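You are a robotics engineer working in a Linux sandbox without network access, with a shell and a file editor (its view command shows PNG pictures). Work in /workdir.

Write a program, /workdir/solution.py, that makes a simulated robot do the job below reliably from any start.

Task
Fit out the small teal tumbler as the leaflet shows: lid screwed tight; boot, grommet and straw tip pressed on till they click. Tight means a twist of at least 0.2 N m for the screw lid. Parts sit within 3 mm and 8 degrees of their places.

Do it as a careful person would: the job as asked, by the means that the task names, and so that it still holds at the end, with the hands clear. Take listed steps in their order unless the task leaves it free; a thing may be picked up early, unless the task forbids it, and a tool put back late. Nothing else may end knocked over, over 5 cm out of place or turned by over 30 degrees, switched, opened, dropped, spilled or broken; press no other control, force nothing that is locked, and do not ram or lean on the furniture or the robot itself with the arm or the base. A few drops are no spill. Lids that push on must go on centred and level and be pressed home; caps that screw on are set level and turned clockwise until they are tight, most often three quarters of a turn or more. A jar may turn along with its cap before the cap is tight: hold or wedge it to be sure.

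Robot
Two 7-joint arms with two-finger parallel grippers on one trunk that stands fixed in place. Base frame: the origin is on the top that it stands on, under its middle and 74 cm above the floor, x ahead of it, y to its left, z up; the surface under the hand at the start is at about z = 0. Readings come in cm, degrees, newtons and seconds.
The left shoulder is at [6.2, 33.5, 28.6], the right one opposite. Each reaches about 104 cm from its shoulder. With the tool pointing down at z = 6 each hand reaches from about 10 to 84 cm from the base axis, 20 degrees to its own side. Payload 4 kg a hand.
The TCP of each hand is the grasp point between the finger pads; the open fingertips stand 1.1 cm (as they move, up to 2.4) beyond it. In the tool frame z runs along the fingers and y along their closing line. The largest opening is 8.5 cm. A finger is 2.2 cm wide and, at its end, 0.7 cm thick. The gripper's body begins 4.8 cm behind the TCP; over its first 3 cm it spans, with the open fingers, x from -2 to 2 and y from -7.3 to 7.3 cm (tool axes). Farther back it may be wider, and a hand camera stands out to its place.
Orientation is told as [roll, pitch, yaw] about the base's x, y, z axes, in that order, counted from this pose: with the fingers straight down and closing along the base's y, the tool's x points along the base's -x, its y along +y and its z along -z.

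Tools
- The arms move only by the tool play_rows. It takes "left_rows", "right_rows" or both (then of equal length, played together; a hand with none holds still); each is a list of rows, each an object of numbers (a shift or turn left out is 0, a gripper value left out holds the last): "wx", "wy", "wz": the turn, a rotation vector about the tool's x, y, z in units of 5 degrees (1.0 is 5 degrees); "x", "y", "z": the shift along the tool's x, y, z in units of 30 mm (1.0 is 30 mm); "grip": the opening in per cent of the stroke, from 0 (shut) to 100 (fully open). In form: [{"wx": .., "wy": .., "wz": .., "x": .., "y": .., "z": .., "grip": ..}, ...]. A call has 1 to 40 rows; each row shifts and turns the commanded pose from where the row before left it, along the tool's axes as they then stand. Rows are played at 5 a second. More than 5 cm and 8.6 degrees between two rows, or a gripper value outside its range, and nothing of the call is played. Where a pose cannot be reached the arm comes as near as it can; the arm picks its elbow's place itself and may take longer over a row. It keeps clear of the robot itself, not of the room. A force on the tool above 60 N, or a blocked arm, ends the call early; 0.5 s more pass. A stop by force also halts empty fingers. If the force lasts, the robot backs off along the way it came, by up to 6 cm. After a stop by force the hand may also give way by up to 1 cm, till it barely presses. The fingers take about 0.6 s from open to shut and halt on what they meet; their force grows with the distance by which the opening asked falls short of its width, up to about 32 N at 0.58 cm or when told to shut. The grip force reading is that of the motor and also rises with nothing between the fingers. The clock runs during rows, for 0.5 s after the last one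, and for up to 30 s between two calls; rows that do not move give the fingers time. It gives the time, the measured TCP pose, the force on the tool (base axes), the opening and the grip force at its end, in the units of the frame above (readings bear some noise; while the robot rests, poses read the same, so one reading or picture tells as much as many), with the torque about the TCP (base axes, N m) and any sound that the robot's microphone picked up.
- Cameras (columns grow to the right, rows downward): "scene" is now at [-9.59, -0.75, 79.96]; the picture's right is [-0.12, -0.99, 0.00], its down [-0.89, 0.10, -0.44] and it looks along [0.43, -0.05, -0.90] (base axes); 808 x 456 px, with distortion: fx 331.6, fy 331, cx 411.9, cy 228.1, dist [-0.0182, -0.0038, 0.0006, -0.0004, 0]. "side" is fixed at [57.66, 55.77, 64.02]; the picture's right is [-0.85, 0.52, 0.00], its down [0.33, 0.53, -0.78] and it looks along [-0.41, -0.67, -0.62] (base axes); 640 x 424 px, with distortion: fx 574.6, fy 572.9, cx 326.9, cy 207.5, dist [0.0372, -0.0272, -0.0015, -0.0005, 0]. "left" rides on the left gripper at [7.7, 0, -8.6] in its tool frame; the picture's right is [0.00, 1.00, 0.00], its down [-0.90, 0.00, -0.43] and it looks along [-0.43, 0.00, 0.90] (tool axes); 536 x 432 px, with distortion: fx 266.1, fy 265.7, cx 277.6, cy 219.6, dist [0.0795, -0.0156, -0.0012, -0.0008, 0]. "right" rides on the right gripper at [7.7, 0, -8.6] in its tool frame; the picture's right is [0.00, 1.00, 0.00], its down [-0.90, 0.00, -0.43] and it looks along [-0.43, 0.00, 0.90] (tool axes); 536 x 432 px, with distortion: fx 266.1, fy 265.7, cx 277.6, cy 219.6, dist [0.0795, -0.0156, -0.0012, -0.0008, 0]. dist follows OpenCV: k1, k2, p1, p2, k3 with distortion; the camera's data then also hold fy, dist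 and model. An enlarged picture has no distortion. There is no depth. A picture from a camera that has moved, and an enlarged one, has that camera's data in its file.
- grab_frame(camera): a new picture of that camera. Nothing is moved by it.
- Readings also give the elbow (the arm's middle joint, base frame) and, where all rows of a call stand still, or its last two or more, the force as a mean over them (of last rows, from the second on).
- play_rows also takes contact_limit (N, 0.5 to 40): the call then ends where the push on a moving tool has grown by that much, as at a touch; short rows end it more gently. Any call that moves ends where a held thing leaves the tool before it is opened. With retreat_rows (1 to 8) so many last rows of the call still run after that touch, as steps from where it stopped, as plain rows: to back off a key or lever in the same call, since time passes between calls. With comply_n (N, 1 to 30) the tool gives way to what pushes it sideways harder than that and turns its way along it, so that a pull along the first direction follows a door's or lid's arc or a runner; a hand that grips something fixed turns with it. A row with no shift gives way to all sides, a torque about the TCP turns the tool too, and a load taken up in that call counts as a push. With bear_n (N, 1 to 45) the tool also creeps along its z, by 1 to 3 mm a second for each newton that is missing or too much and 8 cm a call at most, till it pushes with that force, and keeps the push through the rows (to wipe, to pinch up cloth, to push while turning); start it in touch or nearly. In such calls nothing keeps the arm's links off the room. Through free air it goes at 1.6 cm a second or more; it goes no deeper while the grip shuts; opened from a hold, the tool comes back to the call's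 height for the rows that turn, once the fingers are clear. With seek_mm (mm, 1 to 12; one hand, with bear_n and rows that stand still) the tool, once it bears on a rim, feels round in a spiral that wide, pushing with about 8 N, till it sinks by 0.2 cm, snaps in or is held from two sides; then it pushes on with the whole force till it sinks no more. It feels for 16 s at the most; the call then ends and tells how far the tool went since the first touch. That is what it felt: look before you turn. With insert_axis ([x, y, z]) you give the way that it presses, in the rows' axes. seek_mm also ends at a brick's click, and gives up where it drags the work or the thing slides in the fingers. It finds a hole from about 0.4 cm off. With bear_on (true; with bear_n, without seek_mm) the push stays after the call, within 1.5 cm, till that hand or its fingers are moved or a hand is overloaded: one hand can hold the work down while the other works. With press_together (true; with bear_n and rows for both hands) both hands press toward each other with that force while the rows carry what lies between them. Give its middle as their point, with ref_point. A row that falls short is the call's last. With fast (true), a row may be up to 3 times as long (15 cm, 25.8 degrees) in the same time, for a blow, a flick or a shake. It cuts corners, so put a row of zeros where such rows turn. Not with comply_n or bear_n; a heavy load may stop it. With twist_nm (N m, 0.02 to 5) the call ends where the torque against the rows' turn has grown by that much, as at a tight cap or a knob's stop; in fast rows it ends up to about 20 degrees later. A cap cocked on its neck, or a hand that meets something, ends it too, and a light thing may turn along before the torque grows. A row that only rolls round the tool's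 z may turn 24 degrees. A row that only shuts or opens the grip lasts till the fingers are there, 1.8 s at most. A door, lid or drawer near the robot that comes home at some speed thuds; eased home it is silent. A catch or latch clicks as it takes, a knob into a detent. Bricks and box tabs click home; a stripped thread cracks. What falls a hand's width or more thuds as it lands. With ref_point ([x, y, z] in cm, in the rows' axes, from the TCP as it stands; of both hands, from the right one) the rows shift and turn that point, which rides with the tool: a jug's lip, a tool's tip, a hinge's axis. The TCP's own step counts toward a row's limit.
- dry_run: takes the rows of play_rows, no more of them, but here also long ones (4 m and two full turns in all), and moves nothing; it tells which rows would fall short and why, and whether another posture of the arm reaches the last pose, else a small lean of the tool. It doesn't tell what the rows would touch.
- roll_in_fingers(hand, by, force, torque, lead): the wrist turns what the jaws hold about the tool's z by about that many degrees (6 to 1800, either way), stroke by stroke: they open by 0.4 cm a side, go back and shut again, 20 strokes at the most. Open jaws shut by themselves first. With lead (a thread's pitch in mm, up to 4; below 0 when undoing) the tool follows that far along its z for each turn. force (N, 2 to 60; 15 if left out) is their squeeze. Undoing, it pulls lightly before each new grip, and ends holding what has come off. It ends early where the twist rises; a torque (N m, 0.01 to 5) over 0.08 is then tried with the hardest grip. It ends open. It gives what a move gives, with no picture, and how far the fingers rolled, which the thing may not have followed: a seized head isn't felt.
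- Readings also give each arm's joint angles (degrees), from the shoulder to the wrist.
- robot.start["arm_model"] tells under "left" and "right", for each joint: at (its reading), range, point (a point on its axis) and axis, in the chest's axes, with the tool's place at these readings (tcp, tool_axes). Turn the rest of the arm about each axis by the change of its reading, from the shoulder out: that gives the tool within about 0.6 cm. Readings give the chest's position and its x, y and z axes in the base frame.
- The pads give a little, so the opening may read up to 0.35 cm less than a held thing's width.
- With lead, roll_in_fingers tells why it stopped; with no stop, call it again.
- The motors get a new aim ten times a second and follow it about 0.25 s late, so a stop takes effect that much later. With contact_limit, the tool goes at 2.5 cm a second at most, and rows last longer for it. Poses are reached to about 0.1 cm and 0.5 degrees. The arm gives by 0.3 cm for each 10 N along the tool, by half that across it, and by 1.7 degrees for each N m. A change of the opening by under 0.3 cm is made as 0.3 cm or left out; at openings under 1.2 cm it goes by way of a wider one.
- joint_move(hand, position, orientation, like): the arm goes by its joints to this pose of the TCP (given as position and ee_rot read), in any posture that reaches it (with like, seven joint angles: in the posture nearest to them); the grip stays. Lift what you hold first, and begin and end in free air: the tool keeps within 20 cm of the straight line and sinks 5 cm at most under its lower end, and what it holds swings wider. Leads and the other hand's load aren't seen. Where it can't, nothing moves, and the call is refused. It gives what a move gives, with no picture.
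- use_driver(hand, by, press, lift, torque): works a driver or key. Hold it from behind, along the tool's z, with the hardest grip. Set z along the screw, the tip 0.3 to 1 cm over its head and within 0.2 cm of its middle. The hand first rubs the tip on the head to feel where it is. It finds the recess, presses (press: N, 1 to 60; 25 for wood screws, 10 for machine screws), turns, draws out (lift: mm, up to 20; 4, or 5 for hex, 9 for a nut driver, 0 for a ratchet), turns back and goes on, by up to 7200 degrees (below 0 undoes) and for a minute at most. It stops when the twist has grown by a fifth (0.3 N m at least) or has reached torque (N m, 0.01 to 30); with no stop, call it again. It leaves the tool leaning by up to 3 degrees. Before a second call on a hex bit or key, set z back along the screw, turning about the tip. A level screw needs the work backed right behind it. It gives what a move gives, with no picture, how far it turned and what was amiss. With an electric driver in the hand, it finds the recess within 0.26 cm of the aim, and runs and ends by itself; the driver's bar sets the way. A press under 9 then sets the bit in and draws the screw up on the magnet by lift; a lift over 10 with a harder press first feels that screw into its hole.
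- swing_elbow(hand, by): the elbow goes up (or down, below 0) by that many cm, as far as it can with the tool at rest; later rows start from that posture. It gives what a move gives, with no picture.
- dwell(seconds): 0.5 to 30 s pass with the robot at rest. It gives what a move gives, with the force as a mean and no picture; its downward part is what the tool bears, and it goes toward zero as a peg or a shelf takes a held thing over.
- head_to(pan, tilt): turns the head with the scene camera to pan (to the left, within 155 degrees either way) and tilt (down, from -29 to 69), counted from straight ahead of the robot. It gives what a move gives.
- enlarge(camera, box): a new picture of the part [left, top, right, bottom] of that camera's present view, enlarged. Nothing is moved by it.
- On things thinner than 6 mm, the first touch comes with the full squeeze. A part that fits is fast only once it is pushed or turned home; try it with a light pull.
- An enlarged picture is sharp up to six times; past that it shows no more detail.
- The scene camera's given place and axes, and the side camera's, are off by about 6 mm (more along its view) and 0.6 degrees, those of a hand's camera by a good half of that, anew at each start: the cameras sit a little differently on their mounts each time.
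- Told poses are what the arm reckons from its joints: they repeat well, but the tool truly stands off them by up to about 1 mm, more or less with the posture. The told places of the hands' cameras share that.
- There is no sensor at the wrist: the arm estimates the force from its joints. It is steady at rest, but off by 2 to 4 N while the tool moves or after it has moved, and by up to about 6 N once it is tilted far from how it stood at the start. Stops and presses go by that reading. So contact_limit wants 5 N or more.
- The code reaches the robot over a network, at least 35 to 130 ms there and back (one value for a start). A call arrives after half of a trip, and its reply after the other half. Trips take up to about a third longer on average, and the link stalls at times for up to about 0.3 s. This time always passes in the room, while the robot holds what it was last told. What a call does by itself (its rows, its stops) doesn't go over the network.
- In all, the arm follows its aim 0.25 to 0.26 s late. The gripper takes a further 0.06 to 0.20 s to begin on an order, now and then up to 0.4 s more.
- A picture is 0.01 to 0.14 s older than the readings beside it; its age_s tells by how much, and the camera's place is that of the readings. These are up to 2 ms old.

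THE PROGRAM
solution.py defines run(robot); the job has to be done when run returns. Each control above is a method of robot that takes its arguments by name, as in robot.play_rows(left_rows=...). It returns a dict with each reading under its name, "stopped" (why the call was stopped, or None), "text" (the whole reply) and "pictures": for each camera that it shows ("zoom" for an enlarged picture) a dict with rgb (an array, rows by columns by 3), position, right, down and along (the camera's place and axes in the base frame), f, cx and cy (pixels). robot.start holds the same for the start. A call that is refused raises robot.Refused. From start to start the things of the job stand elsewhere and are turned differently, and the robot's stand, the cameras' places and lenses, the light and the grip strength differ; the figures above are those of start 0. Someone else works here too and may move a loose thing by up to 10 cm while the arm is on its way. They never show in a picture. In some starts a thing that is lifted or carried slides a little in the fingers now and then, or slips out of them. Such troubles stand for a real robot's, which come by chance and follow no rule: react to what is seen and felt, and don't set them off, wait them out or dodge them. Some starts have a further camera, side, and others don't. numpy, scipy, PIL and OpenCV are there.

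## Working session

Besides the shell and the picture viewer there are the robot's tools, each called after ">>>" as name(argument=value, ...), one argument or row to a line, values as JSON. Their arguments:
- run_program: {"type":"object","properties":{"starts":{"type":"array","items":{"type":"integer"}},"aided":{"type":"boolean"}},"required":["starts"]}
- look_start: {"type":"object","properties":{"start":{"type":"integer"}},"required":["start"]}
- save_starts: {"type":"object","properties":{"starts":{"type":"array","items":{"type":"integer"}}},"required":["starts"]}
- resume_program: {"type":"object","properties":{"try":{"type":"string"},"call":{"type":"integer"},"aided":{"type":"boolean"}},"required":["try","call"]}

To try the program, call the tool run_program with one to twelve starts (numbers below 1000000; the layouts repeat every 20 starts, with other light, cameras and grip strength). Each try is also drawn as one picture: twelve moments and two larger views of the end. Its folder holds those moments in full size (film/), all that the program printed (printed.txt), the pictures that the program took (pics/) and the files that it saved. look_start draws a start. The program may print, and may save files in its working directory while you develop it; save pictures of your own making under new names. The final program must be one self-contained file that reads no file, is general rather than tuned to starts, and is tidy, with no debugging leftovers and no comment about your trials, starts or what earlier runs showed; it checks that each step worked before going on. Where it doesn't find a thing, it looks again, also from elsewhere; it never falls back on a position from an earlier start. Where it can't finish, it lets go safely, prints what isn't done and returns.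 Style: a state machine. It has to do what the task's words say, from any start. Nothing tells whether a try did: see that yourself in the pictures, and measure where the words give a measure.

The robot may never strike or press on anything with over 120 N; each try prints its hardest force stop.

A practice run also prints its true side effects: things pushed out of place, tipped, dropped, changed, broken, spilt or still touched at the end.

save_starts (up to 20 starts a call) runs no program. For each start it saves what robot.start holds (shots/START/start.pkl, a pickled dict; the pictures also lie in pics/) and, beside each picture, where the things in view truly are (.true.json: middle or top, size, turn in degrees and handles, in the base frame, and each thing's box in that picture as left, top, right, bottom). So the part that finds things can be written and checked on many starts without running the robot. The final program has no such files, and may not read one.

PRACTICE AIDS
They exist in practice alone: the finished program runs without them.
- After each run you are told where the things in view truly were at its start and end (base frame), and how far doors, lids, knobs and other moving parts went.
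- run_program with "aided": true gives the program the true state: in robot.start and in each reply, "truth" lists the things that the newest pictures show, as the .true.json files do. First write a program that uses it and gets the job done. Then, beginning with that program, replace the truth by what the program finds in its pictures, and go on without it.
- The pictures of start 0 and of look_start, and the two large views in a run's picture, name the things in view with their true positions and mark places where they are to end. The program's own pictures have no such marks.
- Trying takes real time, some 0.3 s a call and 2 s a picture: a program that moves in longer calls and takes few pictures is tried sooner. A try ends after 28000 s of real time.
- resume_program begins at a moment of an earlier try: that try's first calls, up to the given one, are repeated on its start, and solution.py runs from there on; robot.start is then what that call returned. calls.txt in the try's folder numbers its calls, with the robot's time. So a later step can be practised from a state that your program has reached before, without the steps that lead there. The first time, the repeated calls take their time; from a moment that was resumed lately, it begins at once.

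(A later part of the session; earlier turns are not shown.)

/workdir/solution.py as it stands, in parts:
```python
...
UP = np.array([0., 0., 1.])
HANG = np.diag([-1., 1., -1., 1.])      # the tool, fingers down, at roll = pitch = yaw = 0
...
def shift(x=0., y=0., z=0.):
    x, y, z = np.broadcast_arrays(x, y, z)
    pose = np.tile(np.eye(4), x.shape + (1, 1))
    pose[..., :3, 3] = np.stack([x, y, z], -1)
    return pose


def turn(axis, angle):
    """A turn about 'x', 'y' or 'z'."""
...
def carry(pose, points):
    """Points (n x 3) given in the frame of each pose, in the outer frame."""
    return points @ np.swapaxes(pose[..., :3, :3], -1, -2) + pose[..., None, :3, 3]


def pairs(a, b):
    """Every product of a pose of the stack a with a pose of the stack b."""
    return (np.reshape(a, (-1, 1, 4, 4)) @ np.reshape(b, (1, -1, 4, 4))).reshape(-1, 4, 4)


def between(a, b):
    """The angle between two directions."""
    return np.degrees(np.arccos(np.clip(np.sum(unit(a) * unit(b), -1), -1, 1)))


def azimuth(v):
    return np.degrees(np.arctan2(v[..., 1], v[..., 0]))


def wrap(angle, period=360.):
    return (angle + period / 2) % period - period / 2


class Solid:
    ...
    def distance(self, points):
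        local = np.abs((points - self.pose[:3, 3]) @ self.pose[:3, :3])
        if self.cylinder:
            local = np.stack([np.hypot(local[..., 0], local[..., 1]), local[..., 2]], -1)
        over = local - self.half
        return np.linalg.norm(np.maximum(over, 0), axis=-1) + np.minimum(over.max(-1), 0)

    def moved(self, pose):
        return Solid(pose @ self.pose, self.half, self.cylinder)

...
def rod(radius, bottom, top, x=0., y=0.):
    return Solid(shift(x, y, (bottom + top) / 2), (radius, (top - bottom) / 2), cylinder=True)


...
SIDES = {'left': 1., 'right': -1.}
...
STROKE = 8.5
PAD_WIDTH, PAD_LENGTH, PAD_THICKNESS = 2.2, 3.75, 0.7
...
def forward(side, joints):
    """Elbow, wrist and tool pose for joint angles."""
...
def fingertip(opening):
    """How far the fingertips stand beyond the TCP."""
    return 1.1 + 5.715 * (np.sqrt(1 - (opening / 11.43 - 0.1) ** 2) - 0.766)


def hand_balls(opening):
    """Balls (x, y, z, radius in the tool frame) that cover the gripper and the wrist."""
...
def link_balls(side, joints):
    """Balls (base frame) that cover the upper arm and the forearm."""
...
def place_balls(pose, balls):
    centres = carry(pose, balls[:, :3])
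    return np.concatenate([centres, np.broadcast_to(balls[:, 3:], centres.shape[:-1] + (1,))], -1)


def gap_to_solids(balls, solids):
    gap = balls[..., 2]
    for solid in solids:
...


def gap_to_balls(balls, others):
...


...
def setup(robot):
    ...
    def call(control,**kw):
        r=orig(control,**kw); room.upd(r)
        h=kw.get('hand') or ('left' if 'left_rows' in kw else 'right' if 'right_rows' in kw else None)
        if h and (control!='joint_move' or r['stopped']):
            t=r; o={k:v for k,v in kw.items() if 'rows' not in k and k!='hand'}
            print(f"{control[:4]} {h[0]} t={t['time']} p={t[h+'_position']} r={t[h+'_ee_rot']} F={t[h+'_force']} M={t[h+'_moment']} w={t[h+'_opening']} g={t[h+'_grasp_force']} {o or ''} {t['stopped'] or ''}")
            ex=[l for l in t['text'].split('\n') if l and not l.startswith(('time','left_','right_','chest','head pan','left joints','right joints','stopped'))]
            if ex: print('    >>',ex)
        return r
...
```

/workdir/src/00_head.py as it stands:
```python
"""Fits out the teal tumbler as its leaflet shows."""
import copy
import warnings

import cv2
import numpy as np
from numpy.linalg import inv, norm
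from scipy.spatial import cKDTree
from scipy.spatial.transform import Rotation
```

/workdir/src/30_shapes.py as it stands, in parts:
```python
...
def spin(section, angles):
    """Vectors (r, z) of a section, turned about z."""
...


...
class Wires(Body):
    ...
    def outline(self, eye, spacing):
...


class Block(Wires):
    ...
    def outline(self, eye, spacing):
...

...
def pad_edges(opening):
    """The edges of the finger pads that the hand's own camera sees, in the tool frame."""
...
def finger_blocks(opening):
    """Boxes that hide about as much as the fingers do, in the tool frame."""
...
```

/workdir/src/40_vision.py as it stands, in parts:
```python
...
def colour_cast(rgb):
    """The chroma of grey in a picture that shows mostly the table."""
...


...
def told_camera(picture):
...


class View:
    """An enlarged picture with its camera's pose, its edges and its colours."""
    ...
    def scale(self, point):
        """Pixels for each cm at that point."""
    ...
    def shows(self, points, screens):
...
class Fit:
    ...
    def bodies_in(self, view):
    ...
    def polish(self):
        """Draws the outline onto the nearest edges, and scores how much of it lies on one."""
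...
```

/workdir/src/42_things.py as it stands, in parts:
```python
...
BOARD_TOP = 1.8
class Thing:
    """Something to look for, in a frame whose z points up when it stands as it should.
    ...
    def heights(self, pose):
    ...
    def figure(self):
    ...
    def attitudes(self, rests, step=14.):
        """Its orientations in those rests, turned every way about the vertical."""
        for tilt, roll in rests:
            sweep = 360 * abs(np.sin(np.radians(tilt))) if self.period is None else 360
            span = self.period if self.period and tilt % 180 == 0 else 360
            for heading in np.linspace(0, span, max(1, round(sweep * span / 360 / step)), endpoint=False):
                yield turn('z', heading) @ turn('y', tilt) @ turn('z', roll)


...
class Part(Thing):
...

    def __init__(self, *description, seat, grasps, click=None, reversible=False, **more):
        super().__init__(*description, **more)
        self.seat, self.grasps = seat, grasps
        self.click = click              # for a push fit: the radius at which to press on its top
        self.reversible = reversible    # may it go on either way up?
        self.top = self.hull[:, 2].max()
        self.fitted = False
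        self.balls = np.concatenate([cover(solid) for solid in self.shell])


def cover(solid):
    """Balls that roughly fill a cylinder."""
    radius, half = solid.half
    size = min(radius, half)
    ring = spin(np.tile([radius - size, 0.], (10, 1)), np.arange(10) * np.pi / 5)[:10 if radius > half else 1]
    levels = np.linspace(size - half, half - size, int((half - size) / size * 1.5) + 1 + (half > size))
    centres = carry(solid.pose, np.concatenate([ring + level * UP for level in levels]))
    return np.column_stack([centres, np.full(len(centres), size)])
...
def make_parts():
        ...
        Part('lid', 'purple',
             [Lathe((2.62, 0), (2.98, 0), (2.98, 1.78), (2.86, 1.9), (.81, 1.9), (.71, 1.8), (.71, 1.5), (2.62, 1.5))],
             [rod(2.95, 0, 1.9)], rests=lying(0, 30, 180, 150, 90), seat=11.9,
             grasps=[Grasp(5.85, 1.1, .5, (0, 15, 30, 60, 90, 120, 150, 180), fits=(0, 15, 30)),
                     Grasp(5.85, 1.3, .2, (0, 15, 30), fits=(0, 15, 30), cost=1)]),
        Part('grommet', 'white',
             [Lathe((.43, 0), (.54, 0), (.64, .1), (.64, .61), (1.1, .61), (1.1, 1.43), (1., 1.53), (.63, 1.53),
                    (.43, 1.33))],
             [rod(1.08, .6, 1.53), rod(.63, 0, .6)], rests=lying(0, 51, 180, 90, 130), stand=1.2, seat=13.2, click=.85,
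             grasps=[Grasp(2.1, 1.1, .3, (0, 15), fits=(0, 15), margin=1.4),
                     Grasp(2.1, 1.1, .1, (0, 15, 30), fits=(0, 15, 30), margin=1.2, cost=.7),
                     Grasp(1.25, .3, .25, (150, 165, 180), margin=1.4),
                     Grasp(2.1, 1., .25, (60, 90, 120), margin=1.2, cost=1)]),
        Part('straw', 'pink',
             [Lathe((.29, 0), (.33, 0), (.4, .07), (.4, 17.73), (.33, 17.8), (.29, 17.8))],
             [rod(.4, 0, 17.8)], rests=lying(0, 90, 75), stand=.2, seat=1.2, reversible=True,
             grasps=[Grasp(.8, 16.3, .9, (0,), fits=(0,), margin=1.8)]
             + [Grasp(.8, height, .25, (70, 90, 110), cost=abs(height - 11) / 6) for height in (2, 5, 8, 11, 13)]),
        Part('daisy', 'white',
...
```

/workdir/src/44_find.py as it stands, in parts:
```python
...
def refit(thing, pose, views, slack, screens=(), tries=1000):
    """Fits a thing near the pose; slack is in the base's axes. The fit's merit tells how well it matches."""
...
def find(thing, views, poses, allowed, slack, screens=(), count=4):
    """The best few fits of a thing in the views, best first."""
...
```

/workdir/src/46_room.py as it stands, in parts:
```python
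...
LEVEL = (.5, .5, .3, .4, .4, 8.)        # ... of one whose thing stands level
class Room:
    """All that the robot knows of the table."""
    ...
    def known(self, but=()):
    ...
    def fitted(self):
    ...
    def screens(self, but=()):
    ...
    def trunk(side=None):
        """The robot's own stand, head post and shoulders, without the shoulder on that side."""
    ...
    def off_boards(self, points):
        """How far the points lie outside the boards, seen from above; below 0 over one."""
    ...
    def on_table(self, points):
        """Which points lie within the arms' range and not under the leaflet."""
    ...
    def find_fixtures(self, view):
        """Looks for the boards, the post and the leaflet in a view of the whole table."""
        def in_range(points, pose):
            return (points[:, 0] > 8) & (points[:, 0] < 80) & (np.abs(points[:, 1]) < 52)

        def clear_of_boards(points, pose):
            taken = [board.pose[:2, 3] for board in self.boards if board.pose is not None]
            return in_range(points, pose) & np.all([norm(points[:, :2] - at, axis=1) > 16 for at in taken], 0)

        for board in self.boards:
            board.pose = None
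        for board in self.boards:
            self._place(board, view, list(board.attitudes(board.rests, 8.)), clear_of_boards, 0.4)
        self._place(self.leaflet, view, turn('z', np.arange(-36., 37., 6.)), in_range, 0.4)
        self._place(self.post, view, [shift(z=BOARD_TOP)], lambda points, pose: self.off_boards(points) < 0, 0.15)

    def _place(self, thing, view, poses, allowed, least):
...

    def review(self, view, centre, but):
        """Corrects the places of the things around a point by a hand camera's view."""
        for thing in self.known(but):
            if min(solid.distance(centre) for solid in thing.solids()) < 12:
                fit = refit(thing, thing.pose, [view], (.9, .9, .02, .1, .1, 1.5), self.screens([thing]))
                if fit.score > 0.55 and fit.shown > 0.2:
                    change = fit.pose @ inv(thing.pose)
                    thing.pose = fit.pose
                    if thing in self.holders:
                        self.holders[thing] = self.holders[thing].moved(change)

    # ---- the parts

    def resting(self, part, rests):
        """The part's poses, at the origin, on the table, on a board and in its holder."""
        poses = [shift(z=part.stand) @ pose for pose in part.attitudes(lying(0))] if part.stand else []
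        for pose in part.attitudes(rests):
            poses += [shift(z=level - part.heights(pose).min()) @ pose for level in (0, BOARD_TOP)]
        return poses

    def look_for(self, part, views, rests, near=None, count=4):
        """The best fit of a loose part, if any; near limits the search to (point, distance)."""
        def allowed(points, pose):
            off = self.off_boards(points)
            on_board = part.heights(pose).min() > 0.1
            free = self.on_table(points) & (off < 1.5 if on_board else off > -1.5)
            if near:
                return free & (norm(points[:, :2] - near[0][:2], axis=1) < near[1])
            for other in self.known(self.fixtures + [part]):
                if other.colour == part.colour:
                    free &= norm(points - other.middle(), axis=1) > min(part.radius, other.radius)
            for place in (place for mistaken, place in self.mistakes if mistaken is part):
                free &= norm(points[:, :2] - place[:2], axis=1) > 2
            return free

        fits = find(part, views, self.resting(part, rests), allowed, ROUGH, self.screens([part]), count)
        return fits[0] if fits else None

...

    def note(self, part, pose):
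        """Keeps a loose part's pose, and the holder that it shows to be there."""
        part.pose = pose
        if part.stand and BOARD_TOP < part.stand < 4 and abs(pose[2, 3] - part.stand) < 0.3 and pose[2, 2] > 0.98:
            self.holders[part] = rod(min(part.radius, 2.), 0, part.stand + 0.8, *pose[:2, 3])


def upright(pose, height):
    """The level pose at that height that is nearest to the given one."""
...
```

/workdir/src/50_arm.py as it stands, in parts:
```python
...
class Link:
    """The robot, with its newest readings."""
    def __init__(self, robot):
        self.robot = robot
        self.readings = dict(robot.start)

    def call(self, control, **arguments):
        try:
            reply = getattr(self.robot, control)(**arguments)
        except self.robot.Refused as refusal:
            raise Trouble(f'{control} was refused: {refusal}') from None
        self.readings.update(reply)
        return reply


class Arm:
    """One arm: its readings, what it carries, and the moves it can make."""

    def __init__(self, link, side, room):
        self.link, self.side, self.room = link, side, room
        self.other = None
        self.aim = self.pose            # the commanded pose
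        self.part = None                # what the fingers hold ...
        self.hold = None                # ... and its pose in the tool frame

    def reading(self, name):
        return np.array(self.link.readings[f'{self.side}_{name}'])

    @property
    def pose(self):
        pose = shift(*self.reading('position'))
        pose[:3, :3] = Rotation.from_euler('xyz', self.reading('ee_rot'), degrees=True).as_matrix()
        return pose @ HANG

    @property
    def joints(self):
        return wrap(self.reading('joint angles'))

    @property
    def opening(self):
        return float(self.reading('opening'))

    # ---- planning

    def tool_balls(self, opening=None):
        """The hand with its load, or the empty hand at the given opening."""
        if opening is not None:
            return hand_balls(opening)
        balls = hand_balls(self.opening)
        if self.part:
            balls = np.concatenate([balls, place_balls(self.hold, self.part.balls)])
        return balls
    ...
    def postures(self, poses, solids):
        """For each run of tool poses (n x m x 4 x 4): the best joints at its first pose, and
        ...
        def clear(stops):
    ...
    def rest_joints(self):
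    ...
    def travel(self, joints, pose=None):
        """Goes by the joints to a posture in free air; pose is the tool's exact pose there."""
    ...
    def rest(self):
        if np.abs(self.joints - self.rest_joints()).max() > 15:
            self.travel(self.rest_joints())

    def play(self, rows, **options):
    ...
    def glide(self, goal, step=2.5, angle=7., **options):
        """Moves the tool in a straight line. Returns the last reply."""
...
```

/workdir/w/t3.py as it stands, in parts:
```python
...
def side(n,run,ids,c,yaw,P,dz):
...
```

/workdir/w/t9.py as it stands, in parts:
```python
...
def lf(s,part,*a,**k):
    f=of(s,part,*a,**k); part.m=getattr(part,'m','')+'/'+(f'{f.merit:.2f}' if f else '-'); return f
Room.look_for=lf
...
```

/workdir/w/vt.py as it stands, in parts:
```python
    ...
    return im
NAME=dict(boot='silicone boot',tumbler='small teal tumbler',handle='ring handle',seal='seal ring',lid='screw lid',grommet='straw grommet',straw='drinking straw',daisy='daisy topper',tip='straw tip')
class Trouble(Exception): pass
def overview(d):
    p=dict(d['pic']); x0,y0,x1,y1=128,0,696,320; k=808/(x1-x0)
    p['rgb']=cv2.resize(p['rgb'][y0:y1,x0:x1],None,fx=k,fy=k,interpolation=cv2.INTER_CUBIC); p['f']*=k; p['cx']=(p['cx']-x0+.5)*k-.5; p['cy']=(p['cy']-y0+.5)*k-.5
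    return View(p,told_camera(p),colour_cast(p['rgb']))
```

```bash
cd /workdir; python3 - <<'E'
s=open('src/46_room.py').read()
s=s.replace('''        for board in self.boards:
            board.pose = None
        for board in self.boards:
            self._place(board, view, list(board.attitudes(board.rests, 8.)), clear_of_boards, 0.4)
''','''        for least in (0.3, 0.4):
            for thing in self.fixtures:
                thing.pose = None
            for board in self.boards:
                self._place(board, view, list(board.attitudes(board.rests, 8.)), clear_of_boards, least)
            self.register(view)
''')
s=s.replace('''    def review(self''','''    def register(self, view):
        """Corrects the scene camera's place by the things whose places are known."""
        fit = Fit(self.screens(), np.eye(4), [view], view.camera, (.6, .6, 1.5, .4, .4, .4)).search().polish()
        view.camera = inv(fit.pose) @ view.camera

    def review(self''')
s=s.replace('''        for thing in self.known(but):
            if min(solid''','''        for thing in self.known(but + self.fitted()):
            if min(solid''')
s=s.replace('''    # ---- the parts
''','''    def crowding(self, points, radius, but):
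        """How unfit places on the table are for a thing that needs that much room; 0 is good."""
        gaps = [solid.distance(points + height * UP) - wanted for solid in self.solids(but) + self.trunk()
                for height, wanted in ((1.5, radius), (8., radius + 4))]
        return np.maximum(0, -np.min(gaps, 0))

    def free_spot(self, radius, but, near=(26., 0.)):
        """The place on the table, near the given one, with most room for a thing."""
        points = np.array([(x, y, 0.) for x in range(17, 42) for y in range(-30, 31)])
        return points[np.argmin(self.crowding(points, radius, but) + norm(points[:, :2] - near, axis=1) / 15)]

    # ---- the tumbler with what is on it

    def cup(self):
        """The fitted parts as one thing, whose x points along the handle."""
        parts = self.fitted()
        parts = parts[1:2] + parts[:1] + parts[2:]
        handle = self.named['handle']
        pose = upright(self.named['boot'].pose, self.named['boot'].pose[2, 3])
        if handle.fitted:
            pose = shift(*pose[:3, 3]) @ turn('z', azimuth(handle.pose[:3, 0]))
        cup = Thing('tumbler', parts[0].colour, moved([b for part in parts for b in part.figure()], inv(pose)),
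                    [], period=360 if handle.fitted else None)
        cup.pose = pose
        return cup

    def move_cup(self, pose):
        old = self.cup().pose
        for part in self.fitted():
            part.pose = pose @ inv(old) @ part.pose

    def find_cup(self, views, screens=()):
        """Looks for the tumbler anywhere in the views. Tells whether it is there."""
        cup = self.cup()
        fits = find(cup, views, self.resting(cup, cup.rests), lambda points, pose: self.may_lie(cup, points, pose),
                    LEVEL, self.screens(self.fitted()) + list(screens))
        if not fits or fits[0].merit < 0.35:
            return False
        self.move_cup(upright(fits[0].pose, BOARD_TOP * (self.off_boards(fits[0].pose[:3, 3]) < 0)))
        return True

    # ---- the loose parts

    def may_lie(self, thing, points, pose):
        """At which points the thing may be, at the height of that pose."""
        off = self.off_boards(points)
        return self.on_table(points) & (off < 1.5 if thing.heights(pose).min() > 0.1 else off > -1.5)
''')
s=s.replace('''            off = self.off_boards(points)
            on_board = part.heights(pose).min() > 0.1
            free = self.on_table(points) & (off < 1.5 if on_board else off > -1.5)
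''','''            free = self.may_lie(part, points, pose)
''')
s=s.replace('''    def note(self, part, pose):''','''    def settled(self, part, fit):
        """The fit, with the part's distance from the camera corrected by what it rests on."""
        lowest = part.heights(fit.pose).min()
        levels = [0., BOARD_TOP] + ([part.stand] if part.stand and abs(fit.pose[2, 2]) > 0.98 else [])
        if self.off_boards(part.middle(fit.pose)) < -part.radius and not (part.stand and part.stand < 1):
            levels.remove(0.)
        rise = min((level - lowest for level in levels), key=abs)
        if abs(rise) > 0.55:
            return fit
        sight = part.middle(fit.pose) - fit.views[0].eye
        return refit(part, shift(*sight * rise / sight[2]) @ fit.pose, fit.views, (.1, .1, .02, 2., 2., 2.),
                     fit.screens, tries=300)

    def note(self, part, pose):''')
s=s.replace('''        if part.stand and BOARD_TOP < part.stand < 4 and abs(pose[2, 3] - part.stand) < 0.3 and pose[2, 2] > 0.98:
            self.holders[part] = rod(min(part.radius, 2.), 0, part.stand + 0.8, *pose[:2, 3])
''','''        if part.in_holder() and BOARD_TOP < part.stand < 4:
            self.holders[part] = rod(min(part.radius, 2.), 0, part.stand + 0.8, *pose[:2, 3])
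''')
open('src/46_room.py','w').write(s)

s=open('src/42_things.py').read()
s=s.replace('''        self.balls = np.concatenate([cover(solid) for solid in self.shell])
''','''        self.balls = np.concatenate([cover(solid) for solid in self.shell])

    def ways_up(self):
        """The changes of its frame that leave it looking the same and fit to go on."""
        return [np.eye(4)] + [shift(z=self.top) @ turn('x', 180)] * self.reversible

    def in_holder(self):
        level = self.stand and abs(self.pose[2, 2]) > 0.98
        return bool(level) and abs(self.middle()[2] - self.centre[2] - self.stand) < 0.4
''')
s=s.replace("def __init__(self, *description, seat, grasps, click=None, reversible=False, **more):","def __init__(self, *description, seat, grasps, click=None, reversible=False, soft=False, **more):")
s=s.replace('''        self.top = self.hull''','''        self.soft = soft                # does it squash in the grip?
        self.top = self.hull''')
s=s.replace("stand=1.2, seat=13.2, click=.85,\n","stand=1.2, seat=13.2,\n             click=.85, soft=True,\n")
open('src/42_things.py','w').write(s)

s=open('src/50_arm.py').read()
s=s.replace('''class Trouble(Exception):
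    """A step went wrong and has to be begun anew."""


''','')
s=s.replace('''        self.readings = dict(robot.start)
''','''        self.readings = dict(robot.start)
        self.clicks = 0
''').replace('''        self.readings.update(reply)
        return reply
''','''        self.readings.update(reply)
        self.clicks += any('heard' in line and ('snap' in line or 'click' in line)
                           for line in reply['text'].splitlines())
        return reply


class Camera:
    """One of the robot's cameras, with its colour cast and the error of its mount."""

    def __init__(self, link, name):
        self.link, self.name = link, name
        picture = link.call('grab_frame', camera=name)['pictures'][name]
        self.focal, self.middle = picture['f'], np.array([picture['cx'], picture['cy']])
        self.size = np.array(np.shape(picture['rgb'])[1::-1]) - 1
        self.cast = colour_cast(picture['rgb'])
        self.first_place = told_camera(picture)
        self.error = np.eye(4)

    def look(self, place, points, zoom, screens=()):
        """A view that holds the points, enlarged by zoom at most, from the camera's present place."""
        local = carry(inv(place), np.asarray(points, float))
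        pixels = np.clip(self.middle + self.focal * local[:, :2] / np.maximum(local[:, 2:], 1.), 0, self.size)
        low, high = pixels.min(0), pixels.max(0)
        span = self.size * np.clip(np.max((high - low) / self.size), 1 / zoom, 1)
        corner = np.clip((low + high - span) / 2, 0, self.size - span)
        box = [int(value) for value in (*corner, *corner + span)]
        picture = self.link.call('enlarge', camera=self.name, box=box)['pictures']['zoom']
        return View(picture, told_camera(picture) @ self.error, self.cast, screens)


def around(points, margin):
    """The points with a margin on every side."""
    return (np.reshape(points, (-1, 1, 3)) + margin * np.r_[np.eye(3), -np.eye(3)]).reshape(-1, 3)
''')
s=s.replace('''        self.hold = None                # ... and its pose in the tool frame
''','''        self.hold = None                # ... its pose in the tool frame ...
        self.grasp = None               # ... and how it was taken
        self.camera = self.mount = None
''')
s=s.replace('''    # ---- planning
''','''    # ---- looking

    def calibrate(self):
        """Finds how the hand camera truly sits, from the finger pads at three openings."""
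        self.camera = Camera(self.link, self.side)
        self.mount = inv(self.pose) @ self.camera.first_place
        pads = {}
        for opening in (1.5, 5., STROKE):
            edges = pad_edges(self.grip(opening)).moved(self.pose)
            corners = around(carry(edges.pose, edges.starts), 0.9)
            pads[self.camera.look(self.pose @ self.mount, corners, 3.)] = [edges]
        camera = next(iter(pads)).camera
        fit = Fit(pads, np.eye(4), list(pads), camera, (.3, .3, .35, .3, .3, .3)).search().polish().polish()
        if fit.score > 0.6:
            self.camera.error = inv(camera) @ inv(fit.pose) @ camera

    def fingers(self):
        return moved(finger_blocks(self.opening), self.pose)

    def look(self, points, zoom=3.):
        return self.camera.look(self.pose @ self.mount, points, zoom, self.fingers() + self.other.fingers())

    def load(self):
        """The held part's bodies as they are now."""
        squash = np.diag([1., min(1., self.opening / self.grasp.width) if self.part.soft else 1., 1., 1.])
        return moved(self.part.bodies, self.pose @ squash @ self.hold)

    def holds(self):
        """Do the fingers feel the part between them?"""
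        least = self.grasp.width * (0.5 if self.part.soft else 0.7) - 0.1
        return least < self.opening < self.grasp.width + 0.55

    def see_hold(self, views):
        """Measures how the part sits in the fingers."""
        axes = self.pose @ shift(z=fingertip(self.opening) - 0.6)
        fits = []
        for slack in ((.25, .08, .25, 2., 3., 3.), (.6, .12, .7, 5., 12., 8.)):
            fits.append(Fit(self.load(), np.eye(4), views, axes, slack).search().polish())
            if fits[-1].score > 0.7:
                break
        fit = max(fits, key=lambda fit: fit.score)
        if fit.score < 0.4:
            raise Trouble(f'the {self.part.name} is not seen in the fingers')
        self.hold = inv(self.pose) @ fit.pose @ self.pose @ self.hold

    # ---- planning
''')
s=s.replace('''        if np.abs(self.joints - self.rest_joints()).max() > 15:''','''        if norm(self.pose[:3, 3] - forward(self.side, self.rest_joints())[2][:3, 3]) > 3:''')
s+='''
    def move(self, goal, **options):
        """Like glide, but the goal has to be reached."""
        reply = self.glide(goal, **options)
        if norm(self.pose[:3, 3] - goal[:3, 3]) > 0.6:
            raise Trouble(f'the {self.side} hand fell short: {reply["stopped"] or "out of reach"}')

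    def take(self, part, grasp, hold):
        """Shuts the fingers on a part."""
        self.part, self.grasp, self.hold = part, grasp, hold
        self.grip(0)
        if not self.holds():
            self.let_go()
            raise Trouble(f'the fingers missed the {part.name}')

    def let_go(self):
        self.part = None
        self.grip(self.grasp.opening)

    def back_off(self, distance):
        """Draws the hand back along its fingers."""
        self.glide(self.aim @ shift(z=-distance), step=1.5)


'''
open('src/50_arm.py','w').write(s)
s=open('src/00_head.py').read()
s=s.replace('import warnings\n','import enum\nimport warnings\nfrom types import SimpleNamespace\n')
s+='''
class Trouble(Exception):
    """A step went wrong and has to be begun anew."""


'''
open('src/00_head.py','w').write(s)
E
sed -i '/^class Trouble(Exception): pass/d' w/vt.py
cat > src/60_plans.py <<'E'
# --------------------------------------------------------------------------- planning

SPINS = np.arange(0., 360., 15.)
HANDLE_HEADING = 235.       # toward the robot, where it keeps out of a steadying hand's way
HOVER = 4.5                 # the height from which a part is lined up
STROKE_ANGLE = 240.         # of one turn of the wrist on the lid


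def tightness(gap, least, wanted):
    """A cost that grows as a gap shrinks from wanted to least, and forbids less."""
    return np.where(gap < least, np.inf, 3 * np.maximum(0, (wanted - gap) / (wanted - least)) ** 2)


def best_way(arm, runs, costs, solids, travel=1 / 300):
    """The cheapest of some runs of tool poses: its index, first joints and cost."""
    index = np.flatnonzero(np.isfinite(costs))
    if not len(index):
        return None, None, np.inf
    joints, cost = arm.postures(runs[index], solids)
    cost = cost + costs[index] + travel * np.abs(joints - arm.joints).max(1)
    best = np.argmin(cost)
    return index[best], joints[best], cost[best]


def plan_look(room, arms, point, heights=(7.5, 11., 16.)):
    """The arm, joints and tool pose for a look down on a point."""
    solids = room.solids()
    leans = np.concatenate([np.eye(4)[None], turn('z', SPINS[::3]) @ turn('y', 25)])
    tools = shift(*point) @ pairs(pairs(leans, shift(z=heights)), turn('z', SPINS[::2])) @ HANG
    costs = tightness(gap_to_solids(place_balls(tools, hand_balls(STROKE)), solids + room.trunk()), 1.5, 4.)
    costs += between(tools[:, :3, 2], -UP) / 15 + norm(tools[:, :3, 3] - point, axis=1) / 4
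    ways = [(arm, *best_way(arm, tools[:, None], costs, solids)) for arm in arms]
    arm, index, joints, cost = min(ways, key=lambda way: way[3])
    if not np.isfinite(cost):
        raise Trouble('no hand can look there')
    return arm, joints, tools[index]


def headings(room, part):
    """The turns about the vertical at which the part may go on, and their costs."""
    if part.name == 'handle':
        return SPINS, (wrap(SPINS - HANDLE_HEADING) / 45) ** 2
    if part.name == 'daisy':
        return azimuth(room.named['handle'].pose[:3, 0]) + SPINS[::4], np.zeros(6)
    return SPINS, np.zeros(len(SPINS))


def socket(room, part):
    """The pose of the part's place, and the height above it at which the part enters."""
    if part.name == 'boot':
        return shift(*room.free_spot(4.5, [part])), 0.5
    place = shift(*room.named['boot'].pose[:3, 3]) @ shift(z=part.seat)
    return place, max(other.heights(other.pose).max() for other in room.fitted()) - place[2, 3]


def plan_place(room, arm, part, grasp, hold, place, entry):
    """How an arm that holds the part so can put it on: hovering pose, joints and cost."""
    solids = room.solids(room.fitted() + [part])
    spins, costs = headings(room, part)
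    seated = place @ turn('z', spins)
    runs = shift(z=[entry + HOVER, 0.]) @ (seated @ inv(hold))[:, None]
    gap = gap_to_solids(place_balls(runs, hand_balls(grasp.opening)), solids + room.trunk()).min(1)
    if part.name == 'handle':
        gap = np.minimum(gap, gap_to_solids(place_balls(seated, part.balls), solids))
    index, joints, cost = best_way(arm, runs, costs + tightness(gap, 0.3, 2.), solids)
    return (None, None, cost) if index is None else (runs[index, 0], joints, cost)


def ways_to_take(room, arms, part):
    """Every free way to take the part where it lies, cheapest first."""
    neighbours = [part] + ([room.post] if part.name == 'handle' and part.in_holder() else [])
    if room.fitted() and part.middle()[2] > room.post.heights(room.post.pose).max():
        neighbours += room.fitted()
    solids = room.solids(neighbours)
    near = [solid for solid in solids + room.trunk() if solid.distance(part.middle()) < 40]
    surface = np.column_stack([part.hull, np.zeros(len(part.hull))])[::len(part.hull) // 150 + 1]
    ways = []
    for pose in (part.pose @ flip for flip in part.ways_up()):
        for grasp in part.grasps:
            lean = between((pose @ grasp.tools)[:, :3, 2], -UP)
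            index = np.flatnonzero(lean < 62)
            if not len(index):
                continue
            grips, wide = grasp.tools[index], hand_balls(grasp.opening)
            back = fingertip(grasp.opening) + 1.5 - carry(inv(grips), surface[:, :3])[..., 2].min(1)
            runs = (pose @ grips)[:, None] @ shift(z=-np.outer(back, [1, .5, .2, 0]))
            gap = np.minimum(gap_to_solids(place_balls(runs, wide), near).min(1),
                             gap_to_solids(place_balls(runs[:, -1], hand_balls(grasp.width)), near))
            costs = grasp.costs[index] + 6 * ~grasp.fits[index] + (lean[index] / 30) ** 2 + tightness(gap, 0.05, 1.)
            costs[gap_to_balls(place_balls(grips, wide), surface) < 0.1] = np.inf
            free = np.flatnonzero(np.isfinite(costs))
            for arm in arms if len(free) else ():
                joints, cost = arm.postures(runs[free][:, ::3], solids)
                cost = cost + costs[free] + np.abs(joints - arm.joints).max(1) / 300
                ways += [SimpleNamespace(arm=arm, grasp=grasp, pose=pose, grip=grips[k], fits=grasp.fits[index[k]],
                                         start=runs[k, 0], joints=q, cost=c)
                         for k, q, c in zip(free, joints, cost) if c < 40]
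    return sorted(ways, key=lambda way: way.cost)


def plan_pick(room, arms, part, doubts):
    """The best way to take the part so that it can go on, at once or by a change of hands.

    doubts lists the ways that have failed."""
    place, entry = socket(room, part)
    best, least = None, np.inf
    for way in ways_to_take(room, arms, part)[:120]:
        if way.cost >= least - 0.3:
            break
        hold = inv(way.grip)
        cost = way.cost + 3 * sum(norm(way.start - other.start) < 1.5 for other in doubts)
        if way.fits:
            cost += plan_place(room, way.arm, part, way.grasp, hold, place, entry)[2]
        elif best is None or best.fits or cost + 1 < best.cost:
            takes = ways_to_take_over(room, way.arm, part, way.grasp, hold)
            cost += takes[0].cost if takes else np.inf
        else:
            continue
        if cost < least:
            best, least = way, cost
    return best


def ways_to_take_over(room, giver, part, held_by, hold):
    """The grasps by which the other hand can take the part from the giver and put it on."""
    place, entry = socket(room, part)
    hands = [place_balls(inv(hold), hand_balls(opening)) for opening in (held_by.width, held_by.opening)]
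    ways = []
    for flip in part.ways_up():
        for grasp in (grasp for grasp in part.grasps if grasp.fits.any()):
            grips = grasp.tools[grasp.fits]
            runs = (flip @ grips)[:, None] @ shift(z=[-3., -1.5, 0.])
            shut = place_balls(flip @ grips, hand_balls(grasp.width))
            gap = np.min([gap_to_balls(place_balls(runs, hand_balls(grasp.opening)), hands[0]).min(1),
                          gap_to_balls(shut, hands[0]), gap_to_balls(shut, hands[1])], 0)
            costs = grasp.costs[grasp.fits] + tightness(gap, 0.05, 0.8)
            ways += [SimpleNamespace(grasp=grasp, flip=flip, grip=grip, cost=cost)
                     for grip, cost in zip(grips, costs) if np.isfinite(cost)]
    ways = sorted(ways, key=lambda way: way.cost)[:12]
    for way in ways:
        way.cost += plan_place(room, giver.other, part, way.grasp, inv(way.grip), place, entry)[2]
    return sorted((way for way in ways if np.isfinite(way.cost)), key=lambda way: way.cost)


def plan_meeting(room, giver, standoff):
    """Where two hands can meet over the table, and how the second one takes the part."""
    taker, part, solids = giver.other, giver.part, room.solids()
    chance = np.random.default_rng(2)
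    poses = shift(*chance.uniform((27, -12, 14), (40, 12, 32), (5000, 3)).T)
    poses[:, :3, :3] = Rotation.from_quat(chance.normal(size=(5000, 4))).as_matrix()
    poses = poses @ shift(*-part.centre)
    plans = []
    for way in ways_to_take_over(room, giver, part, giver.grasp, giver.hold)[:6]:
        runs = {giver: poses[:, None] @ inv(giver.hold) @ shift(z=[0., -6.]),
                taker: poses[:, None] @ way.flip @ way.grip @ shift(z=[-standoff, 0.])}
        likely = np.flatnonzero(np.all([(run[:, 0, 2, 2] < 0.2) & (run[:, 0, 1, 2] * SIDES[arm.side] < 0.1)
                                        for arm, run in runs.items()], 0))
        cost = way.cost + poses[likely, 2, 3] / 15 + between(runs[taker][likely, 0, :3, 2], -UP) / 60
        joints = {}
        for arm, run in runs.items():
            joints[arm], more = arm.postures(run[likely], solids)
            cost = cost + more + np.abs(joints[arm] - arm.joints).max(1) / 300
        for k in np.argsort(cost)[:20]:
            hands = [place_balls(runs[arm][likely[k]], arm.tool_balls(None if arm is giver else STROKE)) for arm in runs]
            links = [link_balls(arm.side, joints[arm][k]) for arm in runs]
            gap = min(*(gap_to_solids(hand, solids + room.trunk()).min() for hand in hands),
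                      gap_to_balls(*links) - 2, *(gap_to_balls(hands[i], links[1 - i]).min() - 2 for i in (0, 1)))
            plans.append(SimpleNamespace(way=way, cost=cost[k] + tightness(gap, 2., 5.),
                                         poses={arm: runs[arm][likely[k], 0] for arm in runs},
                                         joints={arm: joints[arm][k] for arm in runs}))
    plan = min(plans, key=lambda plan: plan.cost, default=None)
    return plan if plan and np.isfinite(plan.cost) else None


def lid_grips(room, sweep):
    """Runs of tool poses that come down on the lid and turn it clockwise, and their gaps."""
    lid = room.named['lid']
    grips = shift(*lid.pose[:3, 3]) @ turn('z', SPINS) @ shift(z=0.6 + fingertip(lid.grasps[0].width)) @ HANG
    runs = grips[:, None] @ np.concatenate([shift(z=[-3.5]), turn('z', np.linspace(0, sweep, int(sweep / 40) + 2))])
    solids = room.solids(room.fitted() + [lid]) + room.trunk()
    return runs, gap_to_solids(place_balls(runs, hand_balls(lid.grasps[0].opening)), solids).min(1)


def plan_turn(room, arms, sweep):
    """The arm, joints and tool pose from which the lid can be turned that far."""
    runs, gap = lid_grips(room, sweep)
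    solids = room.solids(room.fitted())
    ways = [(arm, *best_way(arm, runs, tightness(gap, 0.5, 2.), solids)) for arm in arms]
    arm, index, joints, cost = min(ways, key=lambda way: way[3])
    return (arm, joints, runs[index, 0]) if np.isfinite(cost) else None


def plan_tightening(room, arms, sweep):
    """One hand round the tumbler's body and the other on its lid, clear of each other."""
    lid, handle = room.named['lid'], room.named['handle']
    solids = room.solids(room.fitted() + [lid])
    clasps = pairs(pairs(shift(z=[5.5, 7., 8.5]), turn('z', np.arange(-110., 111., 10.))), turn('y', [55., 62., 70., 80.]))
    clasps = shift(*room.named['boot'].pose[:3, 3]) @ pairs(clasps, turn('z', [0., 180.])) @ HANG @ shift(z=-0.9)
    clasps = clasps[:, None] @ shift(z=[-7., -3.5, 0.])
    hands = place_balls(clasps, hand_balls(7.8))
    costs = tightness(gap_to_solids(hands, solids + room.trunk() + handle.solids()[1:]).min(1), 0.6, 2.5)
    costs += tightness(gap_to_solids(hands[:, -1], [solid for part in (room.named['boot'], handle, lid)
                                                    for solid in part.solids()]), 0.3, 1.)
    free = np.flatnonzero(np.isfinite(costs))
    twists, gap = lid_grips(room, sweep)
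    turning = place_balls(twists, hand_balls(lid.grasps[0].opening))
    plans = []
    for holder in arms if len(free) else ():
        joints, cost = holder.postures(clasps[free], solids)
        twist_joints, twist_cost = holder.other.postures(twists, solids)
        links = link_balls(holder.other.side, twist_joints)
        for k in np.argsort(cost + costs[free])[:25]:
            body = np.concatenate([hands[free[k], -1], link_balls(holder.side, joints[k])])
            between_arms = np.minimum(gap_to_balls(turning, body).min(1), gap_to_balls(links, body) - 2)
            total = cost[k] + costs[free[k]] + twist_cost + tightness(gap, 0.5, 2.) + tightness(between_arms, 0.8, 3.)
            j = np.argmin(total)
            plans.append(SimpleNamespace(holder=holder, clasp=clasps[free[k]], clasp_joints=joints[k],
                                         twist=twists[j], twist_joints=twist_joints[j], cost=total[j]))
    plan = min(plans, key=lambda plan: plan.cost, default=None)
    return plan if plan and np.isfinite(plan.cost) else None


E
cat > src/70_job.py <<'E'
# --------------------------------------------------------------------------- the job

State = enum.Enum('State', 'PREPARE SURVEY SEARCH NEXT INSPECT PICK HAND_OVER LINE_UP INSERT PRESS '
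                           'RUN_DOWN TIGHTEN CHECK LAY_DOWN RECOVER FINISH GIVE_UP END')
PATIENCE = 9                # troubles with one part before the job is given up
LID_START = 0.45            # how far above its place the lid sits on the thread's start
TWISTS = (0.3, 0.45)        # N m, with a margin over the 0.2 that the lid needs


class Job:
    """The state machine. Each state is a method that returns the next state."""

    def __init__(self, robot):
        self.link, self.room = Link(robot), Room()
        self.arms = [Arm(self.link, side, self.room) for side in SIDES]
        self.arms[0].other, self.arms[1].other = self.arms[::-1]
        self.scene = None
        self.part = self.room.parts[0]      # the part in work ...
        self.arm = self.arms[0]             # ... and the arm that works on it
        self.place = None                   # where the lined-up part is to go
        self.entry = 0.
        self.clicks = 0                     # clicks heard before this part came near its place
        self.tight = False
        self.troubles = 0
        self.doubts = []

    def run(self):
        state = State.PREPARE
        while state is not State.END:
            try:
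                state = getattr(self, state.name.lower())()
            except Trouble as trouble:
                print(f'{self.part.name}: {trouble}')
                self.troubles += 1
                if state in (State.GIVE_UP, State.FINISH):
                    state = State.END
                else:
                    state = State.GIVE_UP if self.troubles > PATIENCE else State.RECOVER
        left = [part.name for part in self.room.parts if not part.fitted]
        print('Not done: ' + ', '.join(left) if left else 'The tumbler is fitted out.')

    # ---- getting to know the table

    def prepare(self):
        self.link.call('head_to', pan=0, tilt=64)
        self.scene = Camera(self.link, 'scene')
        for arm in self.arms:
            arm.rest()
        for arm in self.arms:
            arm.calibrate()
        return State.SURVEY

    def scene_view(self, x, y, reach):
        return self.scene.look(self.scene.first_place, around(np.array([x, y, 2.]), reach), 6.)

    def survey(self):
        """Finds what is missing with the scene camera."""
        room = self.room
        for arm in self.arms:
            arm.rest()
        whole = self.scene_view(42, 0, np.array([38, 60, 0]))
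        if any(thing.pose is None for thing in room.fixtures):
            room.find_fixtures(whole)
        room.register(whole)
        self.scene.error = inv(self.scene.first_place) @ whole.camera
        views = [self.scene_view(29, y, np.array([19, 30, 0])) for y in (21, -21)]
        if room.fitted() and not room.find_cup(views):
            raise Trouble('the tumbler is not seen standing')
        held = [arm.part for arm in self.arms]
        room.survey(views, [part for part in room.parts if not part.fitted and part not in held])
        return State.NEXT

    def search(self):
        """Looks for the part from above, all over the table, with the hand cameras."""
        for x, y in ((24, 0), (24, 22), (24, -22), (42, 0), (42, 24), (42, -24), (28, 42), (28, -42), (14, 12), (14, -12)):
            arm = self.look_down(np.array([x, y, 0.]), (17., 22., 28.))
            view = arm.look(around(np.array([x, y, 0.]), 13.))
            fit = self.room.look_for(self.part, [view], self.part.rests)
            if fit and fit.merit > 0.45:
                self.room.note(self.part, fit.pose)
                return State.INSPECT
        self.room.mistakes.clear()
        raise Trouble('it is nowhere to be seen')

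    def look_down(self, point, heights=(7.5, 11., 16.)):
        arm, joints, tool = plan_look(self.room, self.arms, point, heights)
        arm.other.rest()
        arm.travel(joints, tool)
        return arm

    def next(self):
        left = [part for part in self.room.parts if not part.fitted]
        if not left:
            return State.FINISH
        if left[0] is not self.part:
            self.part, self.troubles, self.doubts = left[0], 0, []
        if self.arm.part:
            return State.LINE_UP
        return State.SEARCH if self.part.pose is None else State.INSPECT

    def inspect(self):
        """Measures from above how the part lies."""
        room, part = self.room, self.part
        middle = part.middle()
        self.arm = arm = self.look_down(np.r_[middle[:2], part.heights(part.pose).max()])
        arm.grip(STROKE)
        wide = arm.look(around(middle, part.radius + 6))
        room.review(wide, middle, [part])
        for reach in (3., 13.):
            fit = room.look_for(part, [wide], part.rests, (middle, reach), count=6)
            if fit and fit.merit > 0.45:
                break
        else:
            room.mistakes.append((part, middle))
            part.pose = None
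            raise Trouble('it is not where it was seen')
        room.note(part, room.settled(part, fit).pose)
        if part.name == 'boot' and self.boot_is_ready():
            part.pose, part.fitted = upright(part.pose, 0.), True
            return State.NEXT
        return State.PICK

    def boot_is_ready(self):
        """Does the boot stand on the table, with room to work all round?"""
        boot = self.part
        x, y, z = spot = boot.pose[:3, 3]
        level = between(boot.pose[:3, 2], UP) < 5 and abs(z) < 0.5
        return level and 15 < x < 38 and abs(y) < 22 and self.room.crowding(spot, 3., [boot]) < 0.5

    # ---- taking a part

    def pick(self):
        room, part = self.room, self.part
        way = plan_pick(room, self.arms, part, self.doubts)
        if way is None:
            raise Trouble('no hand can take it')
        self.doubts.append(way)
        self.arm = arm = way.arm
        arm.other.rest()
        arm.grip(way.grasp.opening)
        arm.travel(way.joints, way.start)
        view = arm.look(around(carry(way.pose, part.hull), 1.))
        fit = refit(part, way.pose, [view], (.3, .3, .08, 2., 2., 2.), room.screens([part]), 2000)
        if fit.merit < 0.35:
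            raise Trouble('it has moved')
        tool = fit.pose @ way.grip
        part.pose = fit.pose
        arm.move(tool @ shift(z=-norm(way.start[:3, 3] - tool[:3, 3])))
        arm.move(tool, step=0.5, contact_limit=7)
        arm.take(part, way.grasp, inv(arm.pose) @ fit.pose)
        lift = self.way_out(arm)
        part.pose = None
        arm.move(shift(*lift) @ arm.aim, step=0.5, contact_limit=15)
        if not arm.holds():
            raise Trouble('it slipped out of the fingers')
        return State.LINE_UP if way.fits else State.HAND_OVER

    def way_out(self, arm):
        """The lift that keeps the part and the hand farthest from their neighbours."""
        lifts = np.concatenate([[4 * UP], spin(np.tile([1.5, 4.], (8, 1)), np.arange(8) * np.pi / 4)])
        if arm.part.in_holder():
            return lifts[0]
        steps = shift(*np.moveaxis(lifts[:, None] * np.array([.3, .6, 1.])[:, None], -1, 0))
        gaps = gap_to_solids(place_balls(steps @ arm.pose, arm.tool_balls()), self.room.solids([arm.part]))
        return lifts[np.argmax(np.minimum(gaps, 1.).mean(1) + 0.1 * (lifts[:, 0] ** 2 + lifts[:, 1] ** 2 == 0))]

    def hand_over(self):
        """The other hand takes the part by its top."""
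        giver, taker, part = self.arm, self.arm.other, self.part
        giver.see_hold([giver.look(around(carry(giver.pose @ giver.hold, part.hull), 1.))])
        plan = plan_meeting(self.room, giver, 5.)
        if plan is None:
            return State.LAY_DOWN
        giver.travel(plan.joints[giver], plan.poses[giver])
        taker.grip(plan.way.grasp.opening)
        taker.travel(plan.joints[taker], plan.poses[taker])
        if not giver.holds():
            raise Trouble('it slipped out of the fingers')
        giver.see_hold([taker.look(around(carry(giver.pose @ giver.hold, part.hull), 1.))])
        pose = giver.pose @ giver.hold @ plan.way.flip
        taker.move(pose @ plan.way.grip @ shift(z=-3))
        taker.move(pose @ plan.way.grip, step=0.5, contact_limit=8)
        taker.take(part, plan.way.grasp, inv(taker.pose) @ pose)
        self.arm = taker
        giver.let_go()
        giver.back_off(6)
        return State.LINE_UP

    # ---- putting it on

    def line_up(self):
        """Brings the part over its place, and corrects for what the camera shows."""
        room, arm, part = self.room, self.arm, self.part
        arm.other.rest()
        self.place, self.entry = socket(room, part)
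        hover, joints, cost = plan_place(room, arm, part, arm.grasp, arm.hold, self.place, self.entry)
        if not np.isfinite(cost) or between(arm.hold[:3, 2], -UP) > 40:
            return State.HAND_OVER
        self.place = self.place @ turn('z', azimuth((hover @ arm.hold)[:3, 0]))
        self.clicks = self.link.clicks
        arm.travel(joints, hover)
        for gap in (HOVER, 1.2):
            arm.move(self.tool_over(self.entry + gap))
            if not arm.holds():
                raise Trouble('it slipped out of the fingers')
            mouth = self.place[:3, 3] + self.entry * UP
            view = arm.look(np.r_[around(carry(arm.pose @ arm.hold, part.hull), 0.6), around(mouth - UP, 3.5)])
            arm.see_hold([view])
            if room.fitted():
                self.see_place(view, arm.load(), 0.6 if gap == HOVER else 0.15)
        return State.INSERT

    def tool_over(self, height):
        return shift(z=height) @ self.place @ inv(self.arm.hold)

    def see_cup(self, view, screens, slack):
        """Corrects the tumbler's place by a hand camera's view."""
        cup = self.room.cup()
        axes = shift(*cup.pose[:2, 3], min(cup.heights(cup.pose).max(), 14.))
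        fit = Fit(cup.bodies, cup.pose, [view], axes, (slack, slack, .03, .3, .3, 15 * slack), screens).search().polish()
        if fit.score < 0.4:
            raise Trouble('the tumbler is not where it was')
        self.room.move_cup(shift(*fit.step[:2]) @ cup.pose @ turn('z', np.degrees(fit.step[5])))

    def see_place(self, view, screens, slack):
        self.see_cup(view, screens, slack)
        straw = self.room.named['straw']
        top = self.room.named['boot'].pose[:3, 3]
        if straw.fitted:
            axes = shift(*top[:2], self.room.named['grommet'].middle()[2])
            fit = Fit(straw.bodies, straw.pose, [view], axes, (.02, .02, .04, 1.5, 1.5, 0.), screens).search().polish()
            if fit.score > 0.5:
                straw.pose = fit.pose
            top = carry(straw.pose, straw.top * UP[None])[0]
        self.place[:2, 3] = top[:2]

    def height(self):
        """How far the held part is above its place."""
        return (self.arm.pose @ self.arm.hold)[2, 3] - self.place[2, 3]

    def insert(self):
        """Lowers the part till it bears, and presses a push fit home."""
        arm, part = self.arm, self.part
        arm.move(self.tool_over(self.entry + 0.4))
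        first_touch = LID_START if part.name == 'lid' else 0.5 if part.click is not None else 0.
        if self.entry > 2.5:
            arm.glide(self.tool_over(self.entry - 1.), step=0.2, contact_limit=6)
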